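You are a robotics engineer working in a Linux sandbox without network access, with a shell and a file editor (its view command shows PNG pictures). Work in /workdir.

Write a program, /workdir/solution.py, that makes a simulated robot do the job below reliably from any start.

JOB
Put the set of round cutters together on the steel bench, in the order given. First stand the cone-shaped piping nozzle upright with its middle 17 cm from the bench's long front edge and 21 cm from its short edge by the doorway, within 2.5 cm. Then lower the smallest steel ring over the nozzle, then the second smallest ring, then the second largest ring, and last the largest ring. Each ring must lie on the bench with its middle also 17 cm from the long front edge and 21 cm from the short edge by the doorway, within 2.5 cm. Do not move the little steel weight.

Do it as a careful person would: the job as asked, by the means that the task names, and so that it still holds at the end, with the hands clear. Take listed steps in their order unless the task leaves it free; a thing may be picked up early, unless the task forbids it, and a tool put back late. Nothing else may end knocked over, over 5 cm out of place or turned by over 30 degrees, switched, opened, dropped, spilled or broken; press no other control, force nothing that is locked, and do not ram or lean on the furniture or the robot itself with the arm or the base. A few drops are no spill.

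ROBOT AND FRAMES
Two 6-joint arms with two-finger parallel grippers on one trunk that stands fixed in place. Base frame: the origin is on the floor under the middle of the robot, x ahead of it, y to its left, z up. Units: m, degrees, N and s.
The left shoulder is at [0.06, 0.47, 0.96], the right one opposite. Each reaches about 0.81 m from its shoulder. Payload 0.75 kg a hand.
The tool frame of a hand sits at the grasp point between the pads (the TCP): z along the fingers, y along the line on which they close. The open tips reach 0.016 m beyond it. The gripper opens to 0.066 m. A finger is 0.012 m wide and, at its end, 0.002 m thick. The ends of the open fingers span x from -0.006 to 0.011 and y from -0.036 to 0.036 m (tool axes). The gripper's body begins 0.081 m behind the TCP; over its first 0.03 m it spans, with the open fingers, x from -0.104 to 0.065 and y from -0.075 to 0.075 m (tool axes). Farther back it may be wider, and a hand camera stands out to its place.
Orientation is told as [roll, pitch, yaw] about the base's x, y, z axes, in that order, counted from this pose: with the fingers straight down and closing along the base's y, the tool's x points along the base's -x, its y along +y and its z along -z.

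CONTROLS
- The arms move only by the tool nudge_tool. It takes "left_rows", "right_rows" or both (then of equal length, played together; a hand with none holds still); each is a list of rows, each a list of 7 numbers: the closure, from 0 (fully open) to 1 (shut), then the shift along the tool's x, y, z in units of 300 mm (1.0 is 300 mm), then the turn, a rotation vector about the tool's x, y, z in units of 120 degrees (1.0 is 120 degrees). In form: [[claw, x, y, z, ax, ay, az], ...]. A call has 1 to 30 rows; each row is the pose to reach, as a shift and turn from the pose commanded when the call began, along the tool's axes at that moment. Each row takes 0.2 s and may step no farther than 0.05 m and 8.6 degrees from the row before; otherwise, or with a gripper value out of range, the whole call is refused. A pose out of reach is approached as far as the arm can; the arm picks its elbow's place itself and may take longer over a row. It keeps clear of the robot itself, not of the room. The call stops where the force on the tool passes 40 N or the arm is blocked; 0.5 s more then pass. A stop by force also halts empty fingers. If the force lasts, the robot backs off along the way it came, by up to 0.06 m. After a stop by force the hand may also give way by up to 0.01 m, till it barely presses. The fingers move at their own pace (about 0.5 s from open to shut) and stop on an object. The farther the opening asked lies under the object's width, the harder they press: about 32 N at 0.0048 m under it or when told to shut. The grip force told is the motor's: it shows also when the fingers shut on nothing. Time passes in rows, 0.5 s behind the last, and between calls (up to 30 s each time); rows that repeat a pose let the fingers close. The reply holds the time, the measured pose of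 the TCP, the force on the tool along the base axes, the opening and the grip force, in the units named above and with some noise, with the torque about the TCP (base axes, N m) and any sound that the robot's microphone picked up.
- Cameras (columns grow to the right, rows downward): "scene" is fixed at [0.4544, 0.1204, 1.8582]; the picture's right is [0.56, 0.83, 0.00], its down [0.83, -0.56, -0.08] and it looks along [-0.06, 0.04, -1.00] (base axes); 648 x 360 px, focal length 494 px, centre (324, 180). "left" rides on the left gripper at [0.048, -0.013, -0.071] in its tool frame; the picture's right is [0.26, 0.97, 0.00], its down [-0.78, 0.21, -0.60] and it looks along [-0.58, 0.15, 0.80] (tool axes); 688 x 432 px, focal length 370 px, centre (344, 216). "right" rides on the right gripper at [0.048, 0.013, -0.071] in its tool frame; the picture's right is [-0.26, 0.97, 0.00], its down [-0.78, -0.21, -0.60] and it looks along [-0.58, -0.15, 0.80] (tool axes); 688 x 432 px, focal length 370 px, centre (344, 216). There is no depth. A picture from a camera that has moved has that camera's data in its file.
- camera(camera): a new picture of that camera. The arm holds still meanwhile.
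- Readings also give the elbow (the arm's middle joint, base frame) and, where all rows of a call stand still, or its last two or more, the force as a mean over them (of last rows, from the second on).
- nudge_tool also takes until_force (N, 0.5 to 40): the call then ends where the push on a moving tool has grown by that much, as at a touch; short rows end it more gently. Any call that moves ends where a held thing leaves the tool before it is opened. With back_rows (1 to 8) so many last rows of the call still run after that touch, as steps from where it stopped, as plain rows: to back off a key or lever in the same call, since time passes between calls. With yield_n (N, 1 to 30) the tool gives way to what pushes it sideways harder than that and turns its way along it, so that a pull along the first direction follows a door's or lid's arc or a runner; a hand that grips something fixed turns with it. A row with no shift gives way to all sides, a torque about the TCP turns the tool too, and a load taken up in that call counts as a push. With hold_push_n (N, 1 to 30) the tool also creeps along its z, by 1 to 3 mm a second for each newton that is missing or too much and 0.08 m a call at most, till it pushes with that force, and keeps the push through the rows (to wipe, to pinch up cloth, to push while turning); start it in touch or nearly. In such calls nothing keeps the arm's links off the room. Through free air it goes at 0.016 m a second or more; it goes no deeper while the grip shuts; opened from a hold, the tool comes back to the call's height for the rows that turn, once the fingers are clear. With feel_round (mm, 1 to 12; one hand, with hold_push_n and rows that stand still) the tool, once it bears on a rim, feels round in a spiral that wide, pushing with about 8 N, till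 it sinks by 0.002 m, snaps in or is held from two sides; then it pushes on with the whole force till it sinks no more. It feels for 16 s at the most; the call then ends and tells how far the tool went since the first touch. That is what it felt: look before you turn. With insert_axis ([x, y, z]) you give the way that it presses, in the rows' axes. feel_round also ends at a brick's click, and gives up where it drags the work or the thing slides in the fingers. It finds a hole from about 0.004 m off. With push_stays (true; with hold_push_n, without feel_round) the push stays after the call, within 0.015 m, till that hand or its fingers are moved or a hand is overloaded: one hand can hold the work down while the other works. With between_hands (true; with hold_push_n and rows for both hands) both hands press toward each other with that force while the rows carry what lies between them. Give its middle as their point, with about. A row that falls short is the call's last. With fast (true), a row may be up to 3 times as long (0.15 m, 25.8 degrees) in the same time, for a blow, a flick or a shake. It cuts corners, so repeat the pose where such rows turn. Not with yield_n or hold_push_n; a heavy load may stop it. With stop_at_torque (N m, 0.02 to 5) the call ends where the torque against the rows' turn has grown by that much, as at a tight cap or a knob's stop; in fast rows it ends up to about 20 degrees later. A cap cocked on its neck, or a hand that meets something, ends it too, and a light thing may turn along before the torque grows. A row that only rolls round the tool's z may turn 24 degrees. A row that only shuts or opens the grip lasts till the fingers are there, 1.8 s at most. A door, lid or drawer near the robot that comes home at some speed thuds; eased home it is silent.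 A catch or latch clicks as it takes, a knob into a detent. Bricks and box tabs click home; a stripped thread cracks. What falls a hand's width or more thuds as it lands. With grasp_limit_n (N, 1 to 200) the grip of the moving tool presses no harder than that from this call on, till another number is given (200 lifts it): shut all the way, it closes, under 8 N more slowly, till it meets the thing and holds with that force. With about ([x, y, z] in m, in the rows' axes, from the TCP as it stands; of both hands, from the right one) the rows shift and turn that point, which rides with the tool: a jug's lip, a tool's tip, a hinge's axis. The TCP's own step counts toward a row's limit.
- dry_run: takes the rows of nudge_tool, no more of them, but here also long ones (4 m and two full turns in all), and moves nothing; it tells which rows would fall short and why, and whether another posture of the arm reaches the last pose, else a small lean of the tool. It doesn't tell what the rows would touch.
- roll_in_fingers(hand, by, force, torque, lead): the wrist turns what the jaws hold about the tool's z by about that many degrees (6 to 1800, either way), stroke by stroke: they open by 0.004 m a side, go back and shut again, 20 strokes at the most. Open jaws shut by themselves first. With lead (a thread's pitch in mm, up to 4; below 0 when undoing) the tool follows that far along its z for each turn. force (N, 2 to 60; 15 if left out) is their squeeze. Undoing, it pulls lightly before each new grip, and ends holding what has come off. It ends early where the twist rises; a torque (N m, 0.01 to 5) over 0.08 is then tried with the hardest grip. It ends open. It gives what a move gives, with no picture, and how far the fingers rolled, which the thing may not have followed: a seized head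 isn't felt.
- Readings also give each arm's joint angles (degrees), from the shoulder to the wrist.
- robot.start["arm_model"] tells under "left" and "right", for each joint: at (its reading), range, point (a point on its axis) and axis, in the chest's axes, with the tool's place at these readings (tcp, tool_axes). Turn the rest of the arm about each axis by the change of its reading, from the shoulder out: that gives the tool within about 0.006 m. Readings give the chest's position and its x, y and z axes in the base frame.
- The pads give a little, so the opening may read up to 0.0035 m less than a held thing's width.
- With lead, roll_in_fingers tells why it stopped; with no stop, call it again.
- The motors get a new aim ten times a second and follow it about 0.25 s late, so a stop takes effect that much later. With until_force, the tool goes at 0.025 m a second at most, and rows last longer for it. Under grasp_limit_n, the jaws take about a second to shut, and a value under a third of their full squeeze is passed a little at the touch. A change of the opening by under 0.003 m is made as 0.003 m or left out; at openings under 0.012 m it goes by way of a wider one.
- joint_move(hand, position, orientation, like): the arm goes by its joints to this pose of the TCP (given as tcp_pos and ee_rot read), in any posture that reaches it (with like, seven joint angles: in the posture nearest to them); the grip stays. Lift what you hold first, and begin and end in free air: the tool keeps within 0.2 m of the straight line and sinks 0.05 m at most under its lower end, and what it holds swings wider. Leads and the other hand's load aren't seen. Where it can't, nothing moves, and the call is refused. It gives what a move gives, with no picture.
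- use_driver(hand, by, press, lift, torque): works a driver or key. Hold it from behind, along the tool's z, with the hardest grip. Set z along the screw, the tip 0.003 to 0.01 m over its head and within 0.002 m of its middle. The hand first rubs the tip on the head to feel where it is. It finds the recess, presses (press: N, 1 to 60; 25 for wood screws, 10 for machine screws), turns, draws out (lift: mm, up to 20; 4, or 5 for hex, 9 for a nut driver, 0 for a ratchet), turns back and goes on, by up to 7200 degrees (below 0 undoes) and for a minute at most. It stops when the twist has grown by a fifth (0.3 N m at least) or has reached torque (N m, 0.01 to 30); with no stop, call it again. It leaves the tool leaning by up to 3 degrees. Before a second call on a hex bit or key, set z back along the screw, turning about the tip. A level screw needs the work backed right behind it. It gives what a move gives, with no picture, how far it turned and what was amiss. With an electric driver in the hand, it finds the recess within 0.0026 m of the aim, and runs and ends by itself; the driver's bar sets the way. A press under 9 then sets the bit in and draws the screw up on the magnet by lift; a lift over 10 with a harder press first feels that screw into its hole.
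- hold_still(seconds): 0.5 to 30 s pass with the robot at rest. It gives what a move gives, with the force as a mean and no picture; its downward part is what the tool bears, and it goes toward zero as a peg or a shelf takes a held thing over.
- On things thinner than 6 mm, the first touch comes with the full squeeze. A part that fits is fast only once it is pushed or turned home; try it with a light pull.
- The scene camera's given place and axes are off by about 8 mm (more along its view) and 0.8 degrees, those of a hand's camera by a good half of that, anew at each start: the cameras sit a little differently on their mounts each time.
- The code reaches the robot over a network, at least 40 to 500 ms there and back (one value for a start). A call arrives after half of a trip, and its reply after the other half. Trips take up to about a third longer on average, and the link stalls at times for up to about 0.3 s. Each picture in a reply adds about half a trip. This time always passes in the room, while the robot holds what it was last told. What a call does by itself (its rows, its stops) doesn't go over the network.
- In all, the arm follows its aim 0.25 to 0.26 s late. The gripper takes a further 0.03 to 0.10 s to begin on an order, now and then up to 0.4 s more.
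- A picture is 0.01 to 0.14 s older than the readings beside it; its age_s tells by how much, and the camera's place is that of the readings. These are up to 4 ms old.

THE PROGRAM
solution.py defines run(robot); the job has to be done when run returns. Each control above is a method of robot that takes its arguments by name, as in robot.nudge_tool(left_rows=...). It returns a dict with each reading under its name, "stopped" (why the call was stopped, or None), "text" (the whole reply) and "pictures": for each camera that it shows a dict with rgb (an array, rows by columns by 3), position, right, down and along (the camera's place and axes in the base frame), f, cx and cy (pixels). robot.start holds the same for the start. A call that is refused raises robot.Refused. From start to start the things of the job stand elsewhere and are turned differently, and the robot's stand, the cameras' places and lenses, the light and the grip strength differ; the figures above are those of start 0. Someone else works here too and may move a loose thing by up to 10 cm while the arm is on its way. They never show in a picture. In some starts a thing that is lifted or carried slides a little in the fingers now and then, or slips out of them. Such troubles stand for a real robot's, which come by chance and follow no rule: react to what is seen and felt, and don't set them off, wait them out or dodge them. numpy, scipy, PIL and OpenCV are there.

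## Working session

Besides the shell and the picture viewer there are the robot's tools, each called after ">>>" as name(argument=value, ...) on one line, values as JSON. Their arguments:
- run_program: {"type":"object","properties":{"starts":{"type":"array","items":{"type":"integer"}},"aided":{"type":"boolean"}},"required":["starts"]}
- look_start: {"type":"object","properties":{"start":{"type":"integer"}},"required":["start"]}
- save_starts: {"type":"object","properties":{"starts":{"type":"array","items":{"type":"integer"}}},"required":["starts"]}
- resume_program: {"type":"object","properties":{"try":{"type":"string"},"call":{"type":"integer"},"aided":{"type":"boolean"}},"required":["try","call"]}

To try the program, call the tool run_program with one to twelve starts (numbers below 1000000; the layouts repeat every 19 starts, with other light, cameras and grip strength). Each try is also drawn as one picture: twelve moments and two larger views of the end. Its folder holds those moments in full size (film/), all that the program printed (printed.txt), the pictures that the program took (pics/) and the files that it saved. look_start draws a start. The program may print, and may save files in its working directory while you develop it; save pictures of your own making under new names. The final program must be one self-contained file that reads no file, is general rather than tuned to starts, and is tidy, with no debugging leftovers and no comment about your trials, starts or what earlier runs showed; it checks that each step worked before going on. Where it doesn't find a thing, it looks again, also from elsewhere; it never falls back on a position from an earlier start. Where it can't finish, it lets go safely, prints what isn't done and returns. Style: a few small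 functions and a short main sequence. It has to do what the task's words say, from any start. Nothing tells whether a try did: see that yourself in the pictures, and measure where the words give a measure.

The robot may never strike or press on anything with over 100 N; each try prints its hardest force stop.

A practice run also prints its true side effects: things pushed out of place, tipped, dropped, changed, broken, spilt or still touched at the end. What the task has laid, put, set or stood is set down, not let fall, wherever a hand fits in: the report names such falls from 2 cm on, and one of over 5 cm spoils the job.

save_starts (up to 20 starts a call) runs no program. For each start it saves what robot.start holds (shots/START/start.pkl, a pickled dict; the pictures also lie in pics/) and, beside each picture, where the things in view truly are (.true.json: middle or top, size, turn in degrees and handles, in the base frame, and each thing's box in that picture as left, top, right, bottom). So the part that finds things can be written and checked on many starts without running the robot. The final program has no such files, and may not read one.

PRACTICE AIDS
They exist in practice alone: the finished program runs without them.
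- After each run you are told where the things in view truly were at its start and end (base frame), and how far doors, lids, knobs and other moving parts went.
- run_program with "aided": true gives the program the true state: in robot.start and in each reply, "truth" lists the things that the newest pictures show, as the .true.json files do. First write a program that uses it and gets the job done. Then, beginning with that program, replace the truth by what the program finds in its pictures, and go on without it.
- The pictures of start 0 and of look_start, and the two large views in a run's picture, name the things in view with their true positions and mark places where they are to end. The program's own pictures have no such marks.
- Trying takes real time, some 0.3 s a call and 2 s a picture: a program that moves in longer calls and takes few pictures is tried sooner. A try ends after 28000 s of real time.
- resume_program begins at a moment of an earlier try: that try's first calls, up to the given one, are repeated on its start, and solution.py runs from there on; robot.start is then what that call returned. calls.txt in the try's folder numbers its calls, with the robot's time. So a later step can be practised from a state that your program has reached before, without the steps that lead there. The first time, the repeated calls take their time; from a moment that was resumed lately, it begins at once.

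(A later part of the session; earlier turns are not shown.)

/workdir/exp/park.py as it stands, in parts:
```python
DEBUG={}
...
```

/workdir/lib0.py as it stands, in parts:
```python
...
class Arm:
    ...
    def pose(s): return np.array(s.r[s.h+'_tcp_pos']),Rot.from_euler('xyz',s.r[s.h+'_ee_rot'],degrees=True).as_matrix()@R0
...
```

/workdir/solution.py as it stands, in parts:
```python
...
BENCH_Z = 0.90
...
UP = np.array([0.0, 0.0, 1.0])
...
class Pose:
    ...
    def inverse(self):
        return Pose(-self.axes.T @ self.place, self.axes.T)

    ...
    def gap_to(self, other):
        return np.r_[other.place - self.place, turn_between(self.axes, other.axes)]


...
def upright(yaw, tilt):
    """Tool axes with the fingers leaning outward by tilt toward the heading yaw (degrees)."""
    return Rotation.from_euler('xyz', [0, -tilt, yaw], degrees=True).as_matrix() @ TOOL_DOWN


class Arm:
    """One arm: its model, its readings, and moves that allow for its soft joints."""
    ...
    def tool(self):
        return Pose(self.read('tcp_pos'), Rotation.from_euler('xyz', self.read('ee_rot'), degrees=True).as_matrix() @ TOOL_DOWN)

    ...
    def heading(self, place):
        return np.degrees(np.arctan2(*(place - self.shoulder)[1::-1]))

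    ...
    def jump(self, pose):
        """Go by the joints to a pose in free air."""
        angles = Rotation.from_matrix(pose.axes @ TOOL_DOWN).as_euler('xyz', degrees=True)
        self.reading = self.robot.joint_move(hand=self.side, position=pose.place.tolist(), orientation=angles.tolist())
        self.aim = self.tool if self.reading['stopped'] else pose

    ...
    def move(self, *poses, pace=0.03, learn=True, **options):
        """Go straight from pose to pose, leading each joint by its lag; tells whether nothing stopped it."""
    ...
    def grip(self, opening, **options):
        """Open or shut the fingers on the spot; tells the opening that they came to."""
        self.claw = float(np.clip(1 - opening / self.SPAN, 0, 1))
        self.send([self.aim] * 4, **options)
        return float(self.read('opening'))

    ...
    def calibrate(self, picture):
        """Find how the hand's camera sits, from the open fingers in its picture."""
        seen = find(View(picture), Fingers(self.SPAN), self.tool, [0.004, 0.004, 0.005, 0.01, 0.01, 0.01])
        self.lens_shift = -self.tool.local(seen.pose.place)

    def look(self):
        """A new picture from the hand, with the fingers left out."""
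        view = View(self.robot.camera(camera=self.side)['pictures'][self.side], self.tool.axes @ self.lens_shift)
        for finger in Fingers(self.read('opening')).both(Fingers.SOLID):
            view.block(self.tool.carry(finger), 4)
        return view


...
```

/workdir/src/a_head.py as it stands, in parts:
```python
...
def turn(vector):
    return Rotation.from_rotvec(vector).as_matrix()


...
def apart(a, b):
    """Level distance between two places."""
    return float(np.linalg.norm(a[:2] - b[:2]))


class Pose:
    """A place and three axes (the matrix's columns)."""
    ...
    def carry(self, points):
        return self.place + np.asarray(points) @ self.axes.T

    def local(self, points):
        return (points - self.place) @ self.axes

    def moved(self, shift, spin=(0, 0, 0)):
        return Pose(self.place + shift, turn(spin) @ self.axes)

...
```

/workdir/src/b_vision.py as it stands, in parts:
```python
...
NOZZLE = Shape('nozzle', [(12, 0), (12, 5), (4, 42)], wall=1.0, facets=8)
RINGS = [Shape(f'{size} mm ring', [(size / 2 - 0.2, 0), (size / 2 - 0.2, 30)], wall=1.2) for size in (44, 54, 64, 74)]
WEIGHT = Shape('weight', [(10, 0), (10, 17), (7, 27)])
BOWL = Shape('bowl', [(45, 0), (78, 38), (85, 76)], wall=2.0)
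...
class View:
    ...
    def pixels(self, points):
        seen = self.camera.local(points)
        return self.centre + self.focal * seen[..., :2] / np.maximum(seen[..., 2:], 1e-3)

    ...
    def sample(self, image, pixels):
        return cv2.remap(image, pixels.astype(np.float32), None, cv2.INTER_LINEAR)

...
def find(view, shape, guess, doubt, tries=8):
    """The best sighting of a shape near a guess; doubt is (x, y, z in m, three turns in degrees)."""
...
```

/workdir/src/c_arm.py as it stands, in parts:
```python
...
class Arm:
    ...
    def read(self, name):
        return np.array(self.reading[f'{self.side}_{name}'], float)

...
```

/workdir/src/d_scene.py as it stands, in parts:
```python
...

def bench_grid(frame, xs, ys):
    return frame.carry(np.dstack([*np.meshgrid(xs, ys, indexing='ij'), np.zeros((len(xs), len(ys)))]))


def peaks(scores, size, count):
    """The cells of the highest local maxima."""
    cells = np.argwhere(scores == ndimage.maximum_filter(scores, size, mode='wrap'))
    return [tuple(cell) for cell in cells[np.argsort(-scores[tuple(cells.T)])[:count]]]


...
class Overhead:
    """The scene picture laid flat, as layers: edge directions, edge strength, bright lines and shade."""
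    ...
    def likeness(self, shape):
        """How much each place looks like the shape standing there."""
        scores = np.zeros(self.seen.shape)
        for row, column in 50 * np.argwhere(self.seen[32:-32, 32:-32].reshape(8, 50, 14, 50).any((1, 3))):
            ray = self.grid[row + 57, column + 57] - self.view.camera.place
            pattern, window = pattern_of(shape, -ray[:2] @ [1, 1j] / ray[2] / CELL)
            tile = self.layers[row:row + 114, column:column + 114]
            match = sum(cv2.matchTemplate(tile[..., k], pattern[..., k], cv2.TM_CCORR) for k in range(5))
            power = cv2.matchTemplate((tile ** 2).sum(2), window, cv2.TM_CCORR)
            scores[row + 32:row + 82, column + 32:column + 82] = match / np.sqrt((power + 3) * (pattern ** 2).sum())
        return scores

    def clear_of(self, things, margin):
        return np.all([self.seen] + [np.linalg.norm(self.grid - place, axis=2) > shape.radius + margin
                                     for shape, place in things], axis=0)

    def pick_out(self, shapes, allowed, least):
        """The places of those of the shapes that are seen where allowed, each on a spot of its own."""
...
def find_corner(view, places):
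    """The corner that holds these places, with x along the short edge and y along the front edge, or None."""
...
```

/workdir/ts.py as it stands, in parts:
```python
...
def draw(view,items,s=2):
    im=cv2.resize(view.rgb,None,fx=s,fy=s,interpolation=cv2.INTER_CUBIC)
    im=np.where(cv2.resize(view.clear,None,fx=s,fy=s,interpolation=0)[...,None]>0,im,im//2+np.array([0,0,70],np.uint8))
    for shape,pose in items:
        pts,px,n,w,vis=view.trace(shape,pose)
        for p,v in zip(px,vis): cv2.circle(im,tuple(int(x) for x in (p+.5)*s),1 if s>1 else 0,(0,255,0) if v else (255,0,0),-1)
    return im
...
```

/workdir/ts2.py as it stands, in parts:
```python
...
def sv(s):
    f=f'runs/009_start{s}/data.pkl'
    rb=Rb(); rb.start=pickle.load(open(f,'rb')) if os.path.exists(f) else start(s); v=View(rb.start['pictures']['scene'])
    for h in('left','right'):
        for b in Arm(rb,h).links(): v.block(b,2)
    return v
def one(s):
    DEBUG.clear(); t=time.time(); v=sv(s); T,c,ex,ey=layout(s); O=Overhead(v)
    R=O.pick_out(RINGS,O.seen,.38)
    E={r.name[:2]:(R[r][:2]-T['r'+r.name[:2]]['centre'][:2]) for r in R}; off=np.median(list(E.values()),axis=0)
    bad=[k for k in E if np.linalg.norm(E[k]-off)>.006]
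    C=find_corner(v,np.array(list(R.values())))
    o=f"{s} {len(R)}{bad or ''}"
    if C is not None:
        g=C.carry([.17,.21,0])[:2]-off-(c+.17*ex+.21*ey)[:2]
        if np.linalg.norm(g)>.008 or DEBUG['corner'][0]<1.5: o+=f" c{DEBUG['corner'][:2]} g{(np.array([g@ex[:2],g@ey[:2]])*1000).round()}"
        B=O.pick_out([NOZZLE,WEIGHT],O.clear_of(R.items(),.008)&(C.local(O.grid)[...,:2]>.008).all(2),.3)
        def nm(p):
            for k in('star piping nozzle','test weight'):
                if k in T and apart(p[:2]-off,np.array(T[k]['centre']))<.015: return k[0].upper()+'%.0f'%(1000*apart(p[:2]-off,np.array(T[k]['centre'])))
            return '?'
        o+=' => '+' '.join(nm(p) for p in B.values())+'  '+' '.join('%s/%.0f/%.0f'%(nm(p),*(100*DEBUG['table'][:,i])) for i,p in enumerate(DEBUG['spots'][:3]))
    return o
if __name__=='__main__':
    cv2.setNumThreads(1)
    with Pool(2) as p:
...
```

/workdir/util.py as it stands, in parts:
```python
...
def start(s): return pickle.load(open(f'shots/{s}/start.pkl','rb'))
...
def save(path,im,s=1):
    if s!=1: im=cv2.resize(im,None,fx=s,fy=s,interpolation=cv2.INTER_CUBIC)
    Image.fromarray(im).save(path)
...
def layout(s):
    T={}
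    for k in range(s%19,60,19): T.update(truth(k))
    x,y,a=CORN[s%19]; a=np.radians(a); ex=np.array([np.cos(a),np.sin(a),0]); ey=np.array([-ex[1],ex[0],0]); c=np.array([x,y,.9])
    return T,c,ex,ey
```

```bash
cd /workdir && cat > m2.py <<'E'
from ts2 import *
ims=[]
for s in (43,9,48,10):
    v=sv(s); O=Overhead(v); R=O.pick_out(RINGS,O.seen,.38); C=find_corner(v,np.array(list(R.values())))
    im=draw(v,[],2); 
    for t in (np.array([.4,0,0]),np.array([0,.5,0])): cv2.circle(im,tuple((2*v.pixels(C.carry(t))).astype(int)),3,(0,255,0))
    c=(2*v.pixels(C.place)).astype(int); cv2.circle(im,tuple(c),3,(0,255,0))
    for r,p in R.items(): cv2.circle(im,tuple((2*v.pixels(p)).astype(int)),2,(255,0,0))
    c=(2*v.pixels(C.carry([.12,.1,0]))).astype(int); ims.append(cv2.getRectSubPix(im,(640,480),(float(c[0]),float(c[1]))))
save('pics/a.png',np.vstack([np.hstack(ims[:2]),np.hstack(ims[2:])]))
E
python3 m2.py
```

```text
(no output)
```

View /workdir/pics/a.png

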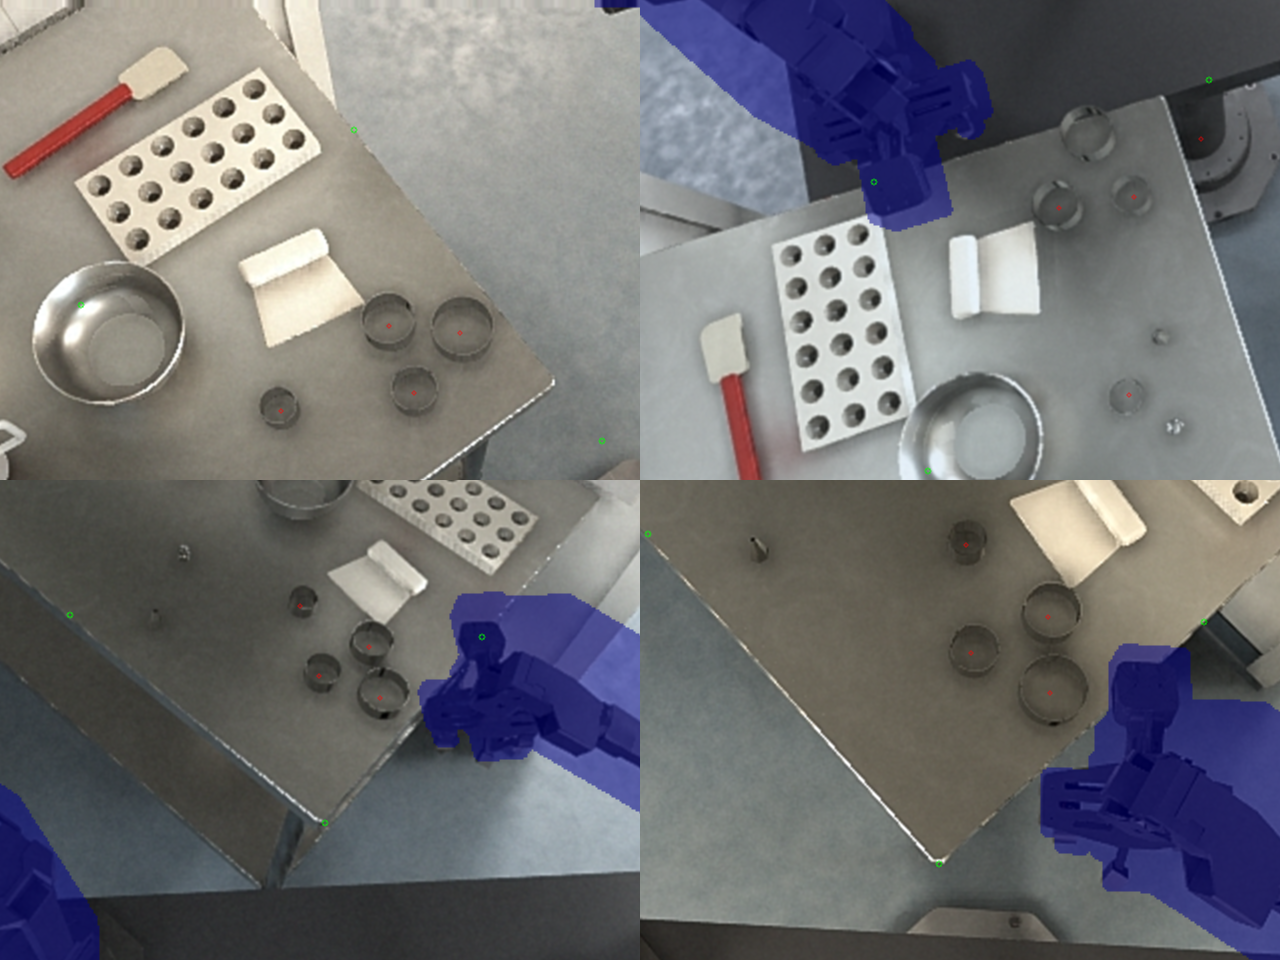

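```bash
cd /workdir && python3 - <<'E'
s=open('src/d_scene.py').read()
a=s.index('    def clear_of'); 
s=s[:a]+'''    def keep(self, cells):
        """Leave out all but these cells."""
        self.seen &= cells
        self.layers *= self.seen[..., None]

    def leave_out(self, shape, place):
        ray = place - self.view.camera.place
        for level in (-0.015, shape.height - 0.015):
            self.keep(np.linalg.norm(self.grid - place + level * (ray / ray[2] - UP), axis=2) > shape.radius + 0.004)

    def clutter(self, spread):
        return cv2.GaussianBlur(2 * self.layers[..., 2], (0, 0), spread / CELL)

    def rings(self, rings):
        """The places of those of the rings that are seen, each on a spot of its own, the surest first."""
        scores = np.array([self.likeness(ring) * self.seen for ring in rings])
        spots = [np.s_[row - 6:row + 7, column - 6:column + 7] for row, column in peaks(scores.max(0), 35, 6)]
        table = np.array([[score[spot].max(initial=0) for spot in spots] for score in scores])
        pairs = sorted(zip(*linear_sum_assignment(table, maximize=True)), key=lambda pair: -table[pair])
        return {rings[k]: self.grid[spots[at]][peaks(scores[k][spots[at]], 1, 1)[0]] for k, at in pairs if table[k, at] > 0.4}

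    def small_things(self):
        """The places of small lone things, the most like the nozzle first."""
        nozzle, weight = self.likeness(NOZZLE), self.likeness(WEIGHT)
        scores = (np.maximum(nozzle, weight) - np.maximum(self.clutter(0.035) - 0.2, 0)) * self.seen
        cells = [cell for cell in peaks(scores, 21, 5) if scores[cell] > 0.38]
        DEBUG['small'] = [(self.grid[cell], scores[cell], nozzle[cell], weight[cell]) for cell in cells]
        return [self.grid[cell] for cell in sorted(cells, key=lambda cell: 0.5 * weight[cell] - nozzle[cell] - scores[cell] / 2)]

    def free_places(self):
        room = ndimage.distance_transform_edt(self.seen & (self.clutter(0.004) < 0.3)) * CELL
        return self.grid[::10, ::10][room[::10, ::10] > 0.04]


def level_slopes(view, grid):
    """The slopes of brightness and of tint along a grid's two directions, and what of the grid is in sight."""
    pixels = view.pixels(grid)
    colours = np.log(view.sample(np.float32(view.rgb), pixels) + 8)
    seen = cv2.erode(view.sample(view.clear, pixels), np.ones((9, 9))) > 0
    slopes = []
    for layer, blur in ((colours.mean(2), 0.6), (colours[..., 0] - colours[..., 2], 1.2)):
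        slope = [1, 1j] @ np.stack(np.gradient(cv2.GaussianBlur(layer, (0, 0), blur) - cv2.GaussianBlur(layer, (0, 0), 4)), 1)
        slopes.append(np.complex64(seen * slope / np.hypot(abs(slope), 5 * np.percentile(abs(slope)[seen], 30) + 0.001)))
    return np.dstack(slopes), np.float32(seen)


def first_lines(slopes, seen, last_row):
    """For a line from each cell along its row: how surely it is the first long edge before the last row."""
    def along(cells):
        return cv2.blur(cells, (130, 1), anchor=(0, 0), borderType=cv2.BORDER_CONSTANT)
    edge = np.clip(4 * np.abs(cv2.blur(slopes, (15, 1))).max(2) - 1, 0, 1)
    support = along(cv2.dilate(edge, np.ones((3, 1))) * seen) / (along(seen) + 0.1)
    support[last_row:] = 0
    sure = np.clip((support - 0.35) / 0.3, 0, 1)
    return sure - np.roll(np.maximum.accumulate(sure[::-1])[::-1], -6, 0) + support


def find_corner(view, places):
    """The corner that holds these places, with x along the short edge and y along the front edge, or None."""
    middle, steps = np.mean(places, axis=0), np.arange(-0.6, 0.35, 0.0025)
    slopes, _ = level_slopes(view, bench_grid(Pose(middle), steps, steps))
    bearing = ndimage.gaussian_filter((slopes ** 2).sum(2), 5)
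    degrees = np.round(np.angle(bearing ** 2, deg=True) / 2).astype(int) % 180
    votes = ndimage.gaussian_filter(np.bincount(degrees.ravel(), abs(bearing).ravel() ** 2, 180), 1.5, mode='wrap')
    yaws = np.add.outer(np.ravel(peaks(votes, 5, 3)) / 2, [-180, -90, 0]).ravel()
    choices = [corner_at(view, Pose(middle), places, steps, yaw) for yaw in yaws if -135 < yaw < 45]
    best = max(choices, key=lambda choice: choice[0])[1]
    score, corner = max((corner_at(view, Pose(middle, best.axes), places, steps, yaw) for yaw in np.arange(-2, 2.1, 0.5)),
                        key=lambda choice: choice[0])
    DEBUG['corner'] = [round(float(score), 2), sorted([round(float(c[0]), 2) for c in choices])[-2]]
    return corner if score > 1.0 else None


def corner_at(view, frame, places, steps, yaw):
    """The score and pose of the best corner round the places whose edges run at this yaw from the frame's."""
    frame = frame.moved(0, UP * np.radians(yaw))
    grid = bench_grid(frame, steps, steps)
    slopes, seen = level_slopes(view, grid)
    last_x, last_y = np.searchsorted(steps, frame.local(places).min(0)[:2] - 0.005)
    front, side = first_lines(slopes.real, seen, last_x), first_lines(slopes.imag.swapaxes(0, 1), seen.T, last_y).T
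    scores = 0.7 * np.minimum(front, side) + 0.15 * (front + side)
    cell = peaks(scores, 1, 1)[0]
    return scores[cell], Pose(grid[cell], frame.axes)


def find_bowl(view, corner):
    """The place of the mixing bowl, or None."""
    guesses = bench_grid(corner, [0.2, 0.45], [0.2, 0.45]).reshape(-1, 3)
    seen = max((find(view, BOWL, Pose(guess), [0.08, 0.08, 0.001, 0.01, 0.01, 0.01], 3) for guess in guesses),
               key=lambda sighting: sighting.score)
    DEBUG['bowl'] = seen
    return seen.pose.place if seen.score > 0.1 else None
'''
open('src/d_scene.py','w').write(s)
s=open('ts2.py').read()
a=s.index('def one'); b=s.index("if __name__")
s=s[:a]+'''def one(s):
    DEBUG.clear(); t=time.time(); v=sv(s); T,c,ex,ey=layout(s); O=Overhead(v)
    R=O.rings(RINGS); C=find_corner(v,np.array(list(R.values())[:2])); o=f"{s}"
    if C is None: return o+' no corner %s'%DEBUG['corner']
    O.keep((C.local(O.grid)[...,:2]>.008).all(2)); R=O.rings(RINGS)
    E={r.name[:2]:(R[r][:2]-T['r'+r.name[:2]]['centre'][:2]) for r in R}; off=np.median(list(E.values()),axis=0)
    bad=[k for k in E if np.linalg.norm(E[k]-off)>.006]
    if bad or len(R)<4: o+=f" {len(R)}{bad}"
    g=C.carry([.17,.21,0])[:2]-off-(c+.17*ex+.21*ey)[:2]; o+=f" g{(np.array([g@ex[:2],g@ey[:2]])*1000).round().astype(int)}"
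    if DEBUG['corner'][0]<1.5 or DEBUG['corner'][1]>1.4: o+=f" c{DEBUG['corner']}"
    for r,p in R.items(): O.leave_out(r,p)
    def nm(p):
        for k in('star piping nozzle','test weight'):
            if k in T and apart(p[:2]-off,np.array(T[k]['centre']))<.015: return k[0].upper()
        return '?'
    o+=' '+''.join(nm(p) for p in O.small_things())
    find_bowl(v,C); b=DEBUG['bowl']; o+=' bowl %s %.2f %.1f'%((C.local(b.pose.place)[:2]*100).round().astype(int),b.score,b.share)
    return o
'''+s[b:]
open('ts2.py','w').write(s)
E
export OMP_NUM_THREADS=1 OPENBLAS_NUM_THREADS=1; time python3 ts2.py 2>&1 | cut -c1-90 | paste - -
```

```text
0 g[19 11] c[1.9, 1.7] ST bowl [41 38] 0.30 0.4	1 g[11 15] c[1.87, 1.65] ST bowl [37 39] 0.32 1.0
2 g[2 0] c[1.91, 1.85] ST bowl [41 39] 0.17 1.0	3 g[3 2] S??? bowl [58 13] 0.07 0.7
4 g[ 9 17] c[1.91, 1.64] ST bowl [43 38] 0.37 1.0	5 g[5 8] c[1.87, 1.42] S? bowl [33 38] 0.17 1.0
6 g[9 5] c[1.91, 1.66] S? bowl [43 39] 0.34 1.0	7 g[12 14] ST bowl [40 37] 0.39 1.0
8 g[ 9 11] ST bowl [33 39] 0.29 0.6	9 4['74'] g[ 46 -31] c[1.55, 1.51] S? bowl [37  6] 0.33 0.9
10 g[20  8] c[1.88, 1.48] S? bowl [42 39] 0.27 0.8	11 g[7 6] c[1.77, 1.46] S?T bowl [35 38] 0.26 0.3
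12 g[13 10] c[1.83, 1.64] ST bowl [41 39] 0.34 1.0	13 g[13 12] c[1.71, 1.57] ST bowl [33 38] 0.43 1.0
14 g[2 5] c[1.9, 1.74] S? bowl [43 38] 0.35 1.0	15 g[12 10] c[1.91, 1.46] ST bowl [43 38] 0.27 0.4
16 g[ 40 357] c[1.91, 1.55] S?T bowl [34 34] 0.23 1.0	17 g[8 8] c[1.85, 1.69] ST bowl [33 39] 0.33 1.0
18 g[6 7] c[1.9, 1.49] ST? bowl [38 36] 0.33 1.0	19 g[12 10] c[1.9, 1.65] ST bowl [41 38] 0.22 1.0
20 g[11  6] ST bowl [37 40] 0.34 0.8	21 g[ 9 10] c[1.79, 1.66] ST bowl [41 37] 0.31 1.0
22 g[3 2] c[1.9, 1.48] ST bowl [42 39] 0.28 1.0	23 4['44'] g[17  6] c[1.91, 1.84] ST?? bowl [42 38] 0.36 1.0
24 g[17 16] c[1.64, 1.55] S? bowl [30 39] 0.35 1.0	25 g[-1  4] c[1.9, 1.55] S? bowl [44 38] 0.23 1.0
26 g[ 9 10] c[1.88, 1.83] ST bowl [37 19] 0.00 0.4	27 g[10  7] c[1.88, 1.61] ST bowl [33 38] 0.41 1.0
28 g[9 7] c[1.91, 1.55] S?? bowl [34 38] 0.25 1.0	29 g[12  4] c[1.73, 1.7] S? bowl [43 39] 0.28 1.0
30 g[ 3 16] c[1.83, 1.7] ST bowl [34 38] 0.32 1.0	31 g[45  6] c[1.88, 1.54] S bowl [-1 42] 0.16 0.5
32 g[5 7] c[1.91, 1.57] ST bowl [35 38] 0.17 1.0	33 3['44', '64'] g[-37 -85] c[1.88, 1.87] ?? bowl [42 38] 0.35 1.0
34 g[13  4] c[1.91, 1.56] ST bowl [42 39] 0.40 1.0	35 g[10 10] ST bowl [33 38] 0.32 0.8
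36 4['74'] g[8 7] ST bowl [34 38] 0.25 0.9	37 g[ 5 10] c[1.84, 1.64] ST bowl [38 36] 0.23 1.0
38 g[4 6] c[1.91, 1.84] ST? bowl [43 39] 0.27 1.0	39 g[13  9] ST bowl [45 45] -0.00 0.0
40 g[7 9] c[1.91, 1.83] S?T bowl [41 39] 0.29 1.0	41 g[8 6] c[1.87, 1.64] S? bowl [56 14] 0.06 0.8
42 g[17  8] c[1.91, 1.82] S?T bowl [42 37] 0.37 1.0	43 g[12  7] c[1.91, 1.49] S? bowl [32 38] 0.33 1.0
44 g[11  6] c[1.91, 1.8] S? bowl [42 38] 0.27 1.0	45 g[7 7] c[1.86, 1.77] ST bowl [40 38] 0.34 1.0
46 g[10  4] c[1.8, 1.74] ST bowl [33 39] 0.34 1.0	47 g[8 6] c[1.91, 1.66] S?? bowl [34 39] 0.34 1.0
48 g[14 -1] S? bowl [42 39] 0.20 1.0	49 g[12 10] c[1.79, 1.44] ST bowl [33 38] 0.35 1.0
50 g[15  9] c[1.91, 1.64] ST? bowl [-6 15] 0.05 0.3	51 g[15  8] c[1.91, 1.73] ST bowl [33 39] 0.36 1.0
52 g[9 5] c[1.91, 1.56] S? bowl [41 39] 0.30 1.0	53 g[6 1] ST bowl [44 40] 0.24 0.6
54 g[ 36 -25] c[1.69, 1.52] ST bowl [38  7] 0.31 1.0	55 g[12  8] ST bowl [33 38] 0.36 1.0
56 g[10  6] c[1.91, 1.48] ST bowl [37 36] 0.35 1.0	57 g[8 9] c[1.91, 1.58] ST bowl [42 38] 0.31 0.5
58 3[] g[6 2] c[1.85, 1.5] ST bowl [36 41] 0.17 1.0	59 g[11 12] c[1.91, 1.42] ST? bowl [41 37] 0.35 1.0
real	3m45.005s
user	7m11.843s
sys	0m3.461s
```

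```bash
cd /workdir && python3 - <<'E'
s=open('src/d_scene.py').read()
a=s.index('def level_slopes'); b=s.index('def find_bowl')
s=s[:a]+'''def level_slopes(view, grid):
    """The slopes of brightness and of tint along a grid's two directions, and what of the grid is in sight."""
    pixels = view.pixels(grid)
    colours = np.log(view.sample(np.float32(view.rgb), pixels) + 8)
    seen = cv2.erode(view.sample(view.clear, pixels), np.ones((5, 5))) > 0
    slopes = []
    for layer, blur in ((colours.mean(2), 0.6), (colours[..., 0] - colours[..., 2], 1.0)):
        by_x, by_y = np.gradient(cv2.GaussianBlur(layer, (0, 0), blur))
        size = np.hypot(by_x, by_y)
        slopes.append(seen * (by_x + 1j * by_y) / np.hypot(size, 4 * np.percentile(size[seen], 30) + 0.01))
    return np.complex64(np.dstack(slopes)), np.float32(seen)


def first_lines(slopes, seen):
    """For a line from each cell along its row: how surely it is a long edge with no other close inside it."""
    def along(cells):
        return cv2.blur(cells, (130, 1), anchor=(0, 0), borderType=cv2.BORDER_CONSTANT)
    strength = np.abs(cv2.blur(slopes, (15, 1))).max(2)
    crest = strength >= cv2.dilate(strength, np.ones((3, 1)))
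    edge = cv2.dilate(np.clip(4 * strength - 1, 0, 1) * crest, np.ones((3, 1)))
    support = along(edge * seen) / (along(seen) + 0.1)
    sure = np.clip((support - 0.35) / 0.3, 0, 1)
    return sure - np.roll(cv2.dilate(sure, np.ones((50, 1)), anchor=(0, 0)), -4, 0) + support


def corner_at(view, places, yaw):
    """The best corner whose short edge runs at this yaw: near the robot, and with these places on it."""
    frame = Pose([0.4, 0, BENCH_Z], turn(UP * np.radians(yaw)))
    grid = bench_grid(frame, STEPS, STEPS)
    slopes, seen = level_slopes(view, grid)
    front, side = first_lines(slopes.real, seen), first_lines(slopes.imag.swapaxes(0, 1), seen.T).T
    lines = 0.7 * np.minimum(front, side) + 0.15 * (front + side)
    held = sum(np.outer(STEPS < x, STEPS < y) for x, y, _ in frame.local(places))
    scores = lines + 0.2 * held - np.hypot(grid[..., 0], grid[..., 1])
    cell = np.unravel_index(scores.argmax(), scores.shape)
    return scores[cell] * (lines[cell] > 1), yaw, Pose(grid[cell], frame.axes)


def find_corner(view, places):
    """The bench's near corner, with x along the short edge and y along the front edge, or None."""
    slopes, _ = level_slopes(view, bench_grid(Pose([0.4, 0, BENCH_Z]), STEPS, STEPS))
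    bearing = ndimage.gaussian_filter((slopes ** 2).sum(2), 5)
    degrees = np.round(np.angle(bearing ** 2, deg=True) / 2).astype(int) % 180
    votes = ndimage.gaussian_filter(np.bincount(degrees.ravel(), abs(bearing).ravel() ** 2, 180), 1.5, mode='wrap')
    yaws = np.add.outer(np.ravel(peaks(votes, 5, 3)) / 2, [-180, -90, 0]).ravel()
    choices = [corner_at(view, places, yaw) for yaw in yaws if -135 < yaw < 45]
    _, yaw, _ = max(choices)
    score, _, corner = max(corner_at(view, places, yaw + change) for change in np.arange(-1.5, 2, 0.5))
    DEBUG['corner'] = [round(float(score), 2), sorted([round(float(c[0]), 2) for c in choices])[-2]]
    return corner if score > 0 else None


'''+s[b:]
s=s.replace("def bench_grid","STEPS = np.arange(-0.6, 0.6, 0.0025)\n\n\ndef bench_grid",1)
open('src/d_scene.py','w').write(s)
s=open('ts2.py').read()
s=s.replace("list(R.values())[:2]","list(R.values())").replace("if DEBUG['corner'][0]<1.5 or DEBUG['corner'][1]>1.4","if DEBUG['corner'][0]-DEBUG['corner'][1]<.4").replace("    find_bowl(v,C); b=","    return o\n    find_bowl(v,C); b=")
open('ts2.py','w').write(s)
E
export OMP_NUM_THREADS=1 OPENBLAS_NUM_THREADS=1; time python3 ts2.py 2>&1 | cut -c1-60 | paste - - - -
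```

```text
0 g[4 0] ST	1 g[0 2] ST	2 g[-1 -3] c[2.45, 2.07] ST	3 g[-2 -4] S???
4 g[3 3] ST	5 g[-2  0] S?	6 g[ 1 -4] c[2.39, 2.06] S?	7 3['64'] g[-66  73] ST?
8 g[2 2] ST	9 3[] g[ 2 -1] c[2.24, 1.97] S?	10 g[1 2] S?	11 g[5 3] S?T
12 g[-2  1] ST	13 g[1 2] ST	14 g[ 5 -1] S??	15 g[3 3] ST
16 g[-105 -180] c[1.8, 1.63] ST	17 no corner [0.0, 0.0]	18 g[-4  0] ST?	19 g[1 1] S??T
20 g[1 1] S?T	21 g[2 2] c[2.11, 1.79] S?T	22 g[-2 -2] ST	23 4['44'] g[-2  0] c[2.44, 2.11] ST??
24 g[-1  1] S?	25 g[0 0] S?	26 g[ 2 -1] ST	27 g[-4  0] ST
28 g[ 0 -1] S??	29 g[4 0] c[2.3, 1.93] S?	30 g[-3  1] ST	31 g[7 3] S
32 g[ 2 -4] ST	33 3['44', '64'] g[-44 -91] ??	34 g[ 4 -1] ST	35 g[2 2] ST
36 4['74'] g[4 4] ST	37 g[ 0 -2] ST	38 g[ -27 -708] ST?	39 g[ 2 -3] ST
40 g[-3 -2] S?T	41 g[2 1] S?	42 g[4 1] ST	43 g[3 0] S?
44 g[0 1] c[2.38, 2.07] S?	45 g[2 5] ST	46 g[-3 -1] c[2.37, 1.99] ST?	47 g[-1 -6] S??
48 g[5 5] S?	49 g[0 0] ST	50 g[8 5] ST?	51 g[1 2] ST
52 g[2 1] c[2.37, 2.08] S?	53 g[-2 -2] ST	54 g[ 2 -4] ST	55 g[ 5 -4] ST
56 g[-1 -1] c[2.38, 1.99] ST	57 g[ 0 -1] ST	58 g[ 0 -1] ST	59 g[4 3] c[2.23, 1.85] ST?
real	3m32.467s
user	6m48.259s
sys	0m1.711s
```

```bash
cd /workdir && cat > m2.py <<'E'
from ts2 import *
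ims=[]
for s in [int(a) for a in sys.argv[1:]]:
    v=sv(s); T,c,ex,ey=layout(s); yaw=CORN[s%19][2]
    fr=Pose([.4,0,.9],turn(UP*np.radians(yaw))); g=bench_grid(fr,STEPS,STEPS); sl,seen=level_slopes(v,g)
    st=np.maximum(np.abs(cv2.blur(sl.real,(15,1))).max(2),np.abs(cv2.blur(sl.imag,(1,15))).max(2))
    i,j=np.searchsorted(STEPS,fr.local(c)[:2]); w=np.s_[max(i-50,0):max(i-50,0)+230,max(j-50,0):max(j-50,0)+230]
    im=v.sample(v.rgb,v.pixels(g))[w]; e=np.uint8(np.clip(4*st-1,0,1)*255)[w]
    O=Overhead(v); R=O.rings(RINGS); print(s,[(round(float(x[0]),2),x[1]) for x in [corner_at(v,np.array(list(R.values())),y) for y in (yaw-1,yaw,yaw+1)]],{r.name[:2]:((p-c)@np.array([ex,ey]).T).round(2).tolist() for r,p in R.items()})
    ims.append(np.vstack([im,np.dstack([e,e,e])]))
save('pics/a.png',np.hstack(ims),1)
E
python3 m2.py 7 16 17 38 9 23 36
```

```text
7 [(2.37, -46), (2.37, -45), (2.36, -44)] {'44': [0.23, 0.25], '54': [0.12, 0.13], '64': [0.24, 0.13], '74': [0.18, 0.06]}
16 [(2.06, -46), (1.93, -45), (1.63, -44)] {'54': [0.04, 0.14], '44': [0.17, 0.33], '74': [0.11, 0.06], '64': [0.17, 0.13]}
17 [(2.38, -46), (2.31, -45), (2.38, -44)] {'44': [0.15, 0.39], '74': [0.14, 0.04], '64': [0.18, 0.12], '54': [0.08, 0.13]}
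38 [(2.45, -46), (2.44, -45), (2.3, -44)] {'44': [0.26, 0.38], '64': [0.27, 0.13], '74': [0.21, 0.05], '54': [0.19, 0.13]}
9 [(2.15, -91), (2.24, -90), (2.15, -89)] {'44': [0.18, 0.39], '54': [0.1, 0.14], '64': [0.2, 0.12], '74': [-0.02, 0.09]}
23 [(2.12, -91), (2.35, -90), (2.43, -89)] {'44': [0.24, 0.39], '74': [0.21, 0.06], '64': [0.27, 0.13], '54': [0.15, 0.12]}
36 [(2.39, -46), (2.2, -45), (2.14, -44)] {'54': [0.09, 0.13], '64': [0.19, 0.12], '74': [0.14, 0.04], '44': [0.16, 0.38]}
```

View /workdir/pics/a.png

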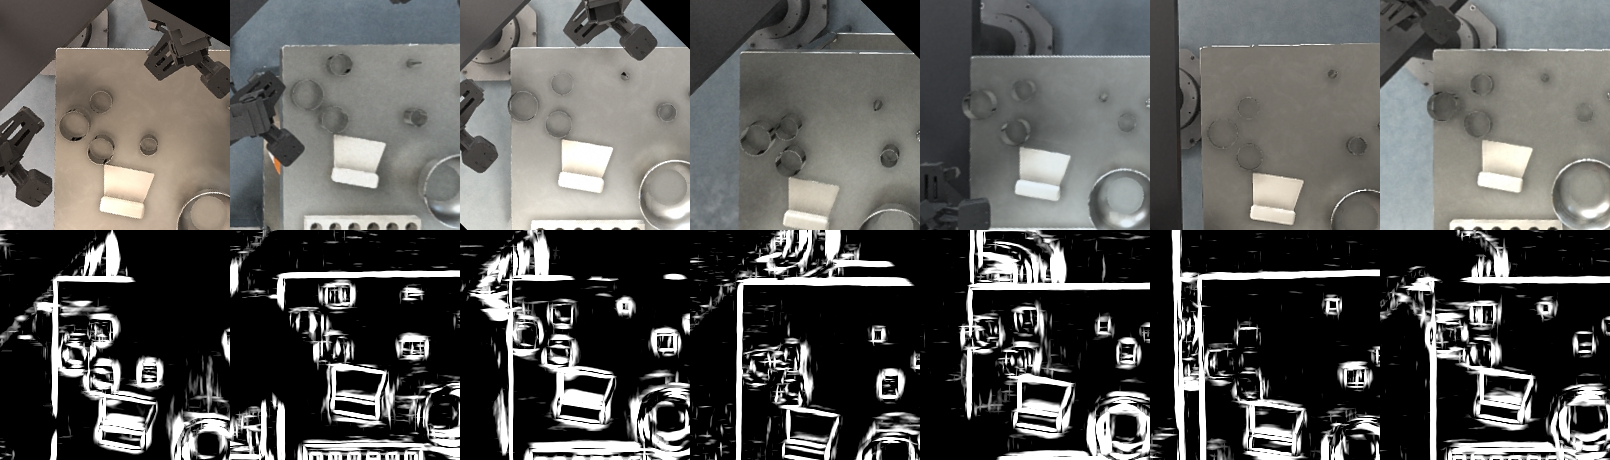

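```bash
cd /workdir && python3 - <<'E'
s=open('src/d_scene.py').read()
a=s.index('def corner_at'); b=s.index('def find_bowl')
s=s[:a]+'''def corner_at(view, places, yaw):
    """The best corner whose short edge runs at this yaw: near the robot, and with these places on it."""
    frame, steps = Pose(np.median(places, axis=0), turn(UP * np.radians(yaw))), np.arange(-0.45, 0.35, 0.0025)
    grid = bench_grid(frame, steps, steps)
    slopes, seen = level_slopes(view, grid)
    front, side = first_lines(slopes.real, seen), first_lines(slopes.imag.swapaxes(0, 1), seen.T).T
    lines = 0.7 * np.minimum(front, side) + 0.15 * (front + side)
    held = sum(np.outer(steps < x, steps < y) for x, y, _ in frame.local(places))
    scores = lines + 0.2 * held - np.hypot(grid[..., 0], grid[..., 1])
    cell = np.unravel_index(scores.argmax(), scores.shape)
    return scores[cell] * (lines[cell] > 1), yaw, Pose(grid[cell], frame.axes)


def find_corner(view, places):
    """The bench's near corner, with x along the short edge and y along the front edge, or None."""
    choices = [corner_at(view, places, yaw) for yaw in np.arange(-134, 45, 2)]
    _, yaw, _ = max(choices)
    score, _, corner = max(corner_at(view, places, yaw + change) for change in np.arange(-2, 2.1, 0.5))
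    DEBUG['corner'] = [round(float(score), 2), max([round(float(c[0]), 2) for c in choices if abs(c[1] - yaw) > 9])]
    return corner if score > 0 else None


'''+s[b:]
s=s.replace("STEPS = np.arange(-0.6, 0.6, 0.0025)\n\n\n","")
s=s.replace("""            scores[row + 32:row + 82, column + 32:column + 82] = match / np.sqrt((power + 3) * (pattern ** 2).sum())
""","""            whole = (pattern ** 2).sum(2)
            shown = cv2.matchTemplate(np.float32(self.seen[row:row + 114, column:column + 114]), whole, cv2.TM_CCORR)
            scores[row + 32:row + 82, column + 32:column + 82] = match / np.sqrt((power + 3) * (0.7 * shown + 0.3 * whole.sum()))
""").replace("if table[k, at] > 0.4}","if table[k, at] > 0.36}")
open('src/d_scene.py','w').write(s)
E
export OMP_NUM_THREADS=1 OPENBLAS_NUM_THREADS=1; (time python3 ts2.py 2>&1 | cut -c1-60 | paste - - - - ) > ts2.out 2>&1 &
cat > exp/grasp.py <<'E'

DEBUG={}
import pickle
PICS=[]
def snap(A,tag):
    v=A.look(); PICS.append(dict(tag=tag,rgb=v.rgb,camera=(v.camera.place,v.camera.axes),f=v.focal,centre=v.centre,tool=(A.tool.place,A.tool.axes),opening=float(A.read('opening')),truth=A.reading.get('truth'),side=A.side)); return v
def err(A,p,tag):
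    g=p.gap_to(A.tool); h=np.radians(A.heading(p.place)); R=turn(UP*h)
    print(tag,'err',(g[:3]@R*1000).round(1),np.degrees(g[3:]@R).round(1),'F',A.read('wrist_force'),A.reading['stopped'] or '')
def settle(A,p,tag,n=2):
    for i in range(n): A.move(p,pace=.02); err(A,p,tag)
def tr(A,shp):
    for o in A.reading['truth']:
        if ('nozzle' in o['name']) if shp is NOZZLE else (o['name']=='pastry ring' and abs(o['size'][0]-2*shp.radius)<.003): return o
def run(robot):
    arms={s:Arm(robot,s) for s in('left','right')}; T0=robot.start['truth']
    for side,sg in(('left',1),('right',-1)):
        A=arms[side]; A.calibrate(robot.start['pictures'][side]); p=np.array([.24,.45*sg,1.09]); A.jump(Pose(p,upright(A.heading(p),0)))
    A=arms['left']
    for shp in (NOZZLE,RINGS[1],RINGS[3],RINGS[2]):
        o=[o for o in T0 if (('nozzle' in o['name']) if shp is NOZZLE else (o['name']=='pastry ring' and abs(o['size'][0]-2*shp.radius)<.003))][0]
        P=Pose([*o['centre'][:2],.9]); tilt=15 if shp is not NOZZLE else 10; ax=upright(A.heading(P.place),tilt)
        pinch=shp.radius>.03; side=-1 if shp is RINGS[3] else 1
        off=ax[:,1]*(-side*(shp.radius-.0006) if pinch else 0)
        tipz=.022 if pinch else .017
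        def grasp(P,up=0): 
            lean=turn(np.cross(UP,P.axes[:,2])); a=lean@ax
            return Pose(P.place+lean@(off+UP*(tipz+up))-a@[.004,0,.016],a)
        A.grip(.03 if pinch else .066 if shp is not NOZZLE else .04)
        A.move(grasp(P,.11),grasp(P,.07)); err(A,grasp(P,.07),shp.name+' hover')
        S=find(snap(A,'hover'),shp,P,[.015,.015,.008,3,3,20 if shp.facets else .01]); print('seen',S.support,S.share,(P.gap_to(S.pose)*[1e3,1e3,1e3,57,57,57]).round(1)); P=S.pose
        settle(A,grasp(P,.03),'near')
        S=find(snap(A,'near'),shp,P,[.003,.003,.003,1.5,1.5,20 if shp.facets else .01]); print('seen',S.support,S.share,(P.gap_to(S.pose)*[1e3,1e3,1e3,57,57,57]).round(1)); P=S.pose
        settle(A,grasp(P),'at')
        print('opening',A.grip(0),A.read('grasp_force')); held=A.tool.inverse()@P; err(A,grasp(P),'shut')
        snap(A,'shut')
        settle(A,grasp(P,.04),'lift'); print('opening',A.read('opening'),tr(A,shp))
        G=A.tool@held; S=find(snap(A,'held'),shp,G,[.003,.003,.003,3,3,20 if shp.facets else .01]); print('held',S.support,S.share,((G.gap_to(S.pose).reshape(2,3)@A.tool.axes).ravel()*[1e3,1e3,1e3,57,57,57]).round(1))
        for up in (.01,.004,0,-.003,-.006): A.move(grasp(P,up),pace=.01,learn=up>0); err(A,grasp(P,up),'down %g'%up)
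        A.grip(.03 if pinch else .066 if shp is not NOZZLE else .04); err(A,grasp(P),'open')
        A.move(grasp(P,.09)); print(tr(A,shp),A.learnt)
    pickle.dump(PICS,open('data.pkl','wb'))
E
cat src/[a-c]_*.py exp/grasp.py > solution.py
```

```text
(no output)
```

>>> run_program(starts=[0], aided=true)

```text
start 0: the program ran to its end; ended at 98 s after 82 calls; force stops 0; side effects: none; picture: runs/010_start0/film.png
truly, at the start (base frame, m): star piping nozzle middle [0.546, 0.296, 0.921], turned -176.0 degrees; main bench top [1.039, 0.403, 0.9], turned -45.0 degrees; pastry ring middle [0.654, 0.233, 0.915], turned 44.0 degrees; pastry ring middle [0.431, 0.106, 0.915], turned -43.0 degrees; pastry ring middle [0.494, 0.052, 0.915], turned 42.0 degrees; pastry ring middle [0.398, 0.033, 0.915], turned -45.0 degrees; bench scraper middle [0.604, 0.005, 0.911], turned -55.0 degrees; test weight middle [0.67, 0.32, 0.913], turned -45.0 degrees
truly, at the end (base frame, m): star piping nozzle middle [0.548, 0.292, 0.921], turned -176.0 degrees; pastry ring middle [0.654, 0.233, 0.915], turned 44.0 degrees; pastry ring middle [0.43, 0.106, 0.915], turned -44.0 degrees; pastry ring middle [0.501, 0.052, 0.915], turned 37.0 degrees; pastry ring middle [0.396, 0.037, 0.915], turned -51.0 degrees; bench scraper middle [0.604, 0.005, 0.911], turned -55.0 degrees; mixing bowl middle [0.791, 0.115, 0.938], turned -135.0 degrees; dome bonbon mould middle [0.755, -0.133, 0.912], turned -135.0 degrees; test weight middle [0.67, 0.32, 0.913], turned -45.0 degrees
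z': [0.94, 0.972]}
held 0.7574487554968772 0.38392857142857145 [ 2.5  2.7  0.  -1.3 -2.   0.4]
down 0.01 err [ 0.4  0.9 -1.8] [-0.1  0.4  0.4] F [ 2.4 -3.   7.3] 
down 0.004 err [ 1.2  1.1 -0.3] [0.  0.  0.2] F [ 13.7 -13.7   1.5] 
down 0 err [0.6 0.4 0.7] [0.1 0.  0.1] F [ 17.1 -18.2   2.1] 
down -0.003 err [0.3 0.4 3.5] [ 0.1 -0.1 -0. ] F [ 17.7 -17.6   2.9] 
down -0.006 err [0.5 0.5 5.7] [ 0.2 -0.9 -0.1] F [10.4 -9.9 18. ] 
open err [-0.8 -0.4 -6.3] [ 0.2 -0.2 -0.6] F [ 2.7 -2.5  7.4] 
{'name': 'pastry ring', 'centre': [0.396, 0.037, 0.915], 'size': [0.074, 0.07, 0.03], 'yaw': -51.0, 'tilt': 0, 'foot_top_z': [0.9, 0.93]} {1: array([-0.0474423 , -0.17931138, -0.40720652,  0.19149835, -0.0886628 ,
        0.30509318]), -1: array([ 0.02171775,  0.20025666,  0.50947556, -0.05100945,  0.11234243,
        0.03094023])}
64 mm ring hover err [-3.3  1.1 16. ] [ 0.2 -1.1 -0.1] F [ 3.5 -5.   2.9] 
seen 0.6716900512891322 0.6607142857142857 [-2.1 -7.4  1.7 -0.5  1.2  0. ]
near err [ 0.4  0.2 -7.4] [ 0.3  0.6 -0.2] F [-8.5 10.6 -1.3] 
near err [-2.9  1.4 -3.9] [-0.   1.3  0. ] F [ 11.4 -12.2  -1. ] 
seen 0.574327917719812 0.8392857142857143 [-0.2  2.5 -1.  -1.4 -0.3 -0. ]
at err [ 0.9 -0.1 -0.3] [ 0.   0.2 -0. ] F [ 24.9 -27.2   3.8] 
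at err [0.9 0.  1.4] [-0.1 -0.2  0. ] F [ 24.8 -26.8   3.4] 
opening 0.0037 32.1
shut err [-0.1 -0.1  1.6] [-0.2 -0.3  0.1] F [ 0.9 -1.9 -0.9] 
lift err [ 2.  -0.4  5.2] [ 0.1 -1.  -0. ] F [-23.   23.6  -9.9] 
lift err [ -3.9  -0.3 -10.5] [-0.2  1.9 -0. ] F [-6.   5.5  0.8] 
opening 0.0035 {'name': 'pastry ring', 'centre': [0.491, 0.053, 0.945], 'size': [0.064, 0.061, 0.03], 'yaw': 39.0, 'tilt': 2, 'foot_top_z': [0.928, 0.961]}
held 0.5805144483769039 0.5178571428571429 [-1.2 -1.4 -1.1 -1.1 -1.4  0.3]
down 0.01 err [ 0.3 -0.6 -0.6] [-0.1 -0.4 -0.3] F [ 25.7 -26.4   3.7] 
down 0.004 err [-0.9 -1.3 -2.3] [0.1 0.  0.2] F [ 2.7 -1.1  4.1] 
down 0 err [ 1.3 -0.7  2.1] [ 0.1 -0.6 -0.2] F [-19.5  20.2  -5.3] 
down -0.003 err [ 2.3 -0.2  3.8] [ 0.1 -0.8 -0. ] F [ 15.7 -17.6  14.6] 
down -0.006 err [ 2.3 -0.1  6.8] [ 0.  -0.9  0.1] F [ 14.8 -18.3  17.3] 
open err [ 0.5 -0.8 -4.2] [-0.  -0.3  0.1] F [ 1.5 -1.5  5.6] 
{'name': 'pastry ring', 'centre': [0.501, 0.052, 0.915], 'size': [0.064, 0.061, 0.03], 'yaw': 37.0, 'tilt': 0, 'foot_top_z': [0.9, 0.93]} {1: array([ 0.00032075, -0.10515082,  0.21915716,  0.1418387 ,  0.17578407,
        0.09968092]), -1: array([ 0.04549168,  0.38279313,  0.61250165, -0.12237279,  0.02394519,
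        0.04420463])}
```

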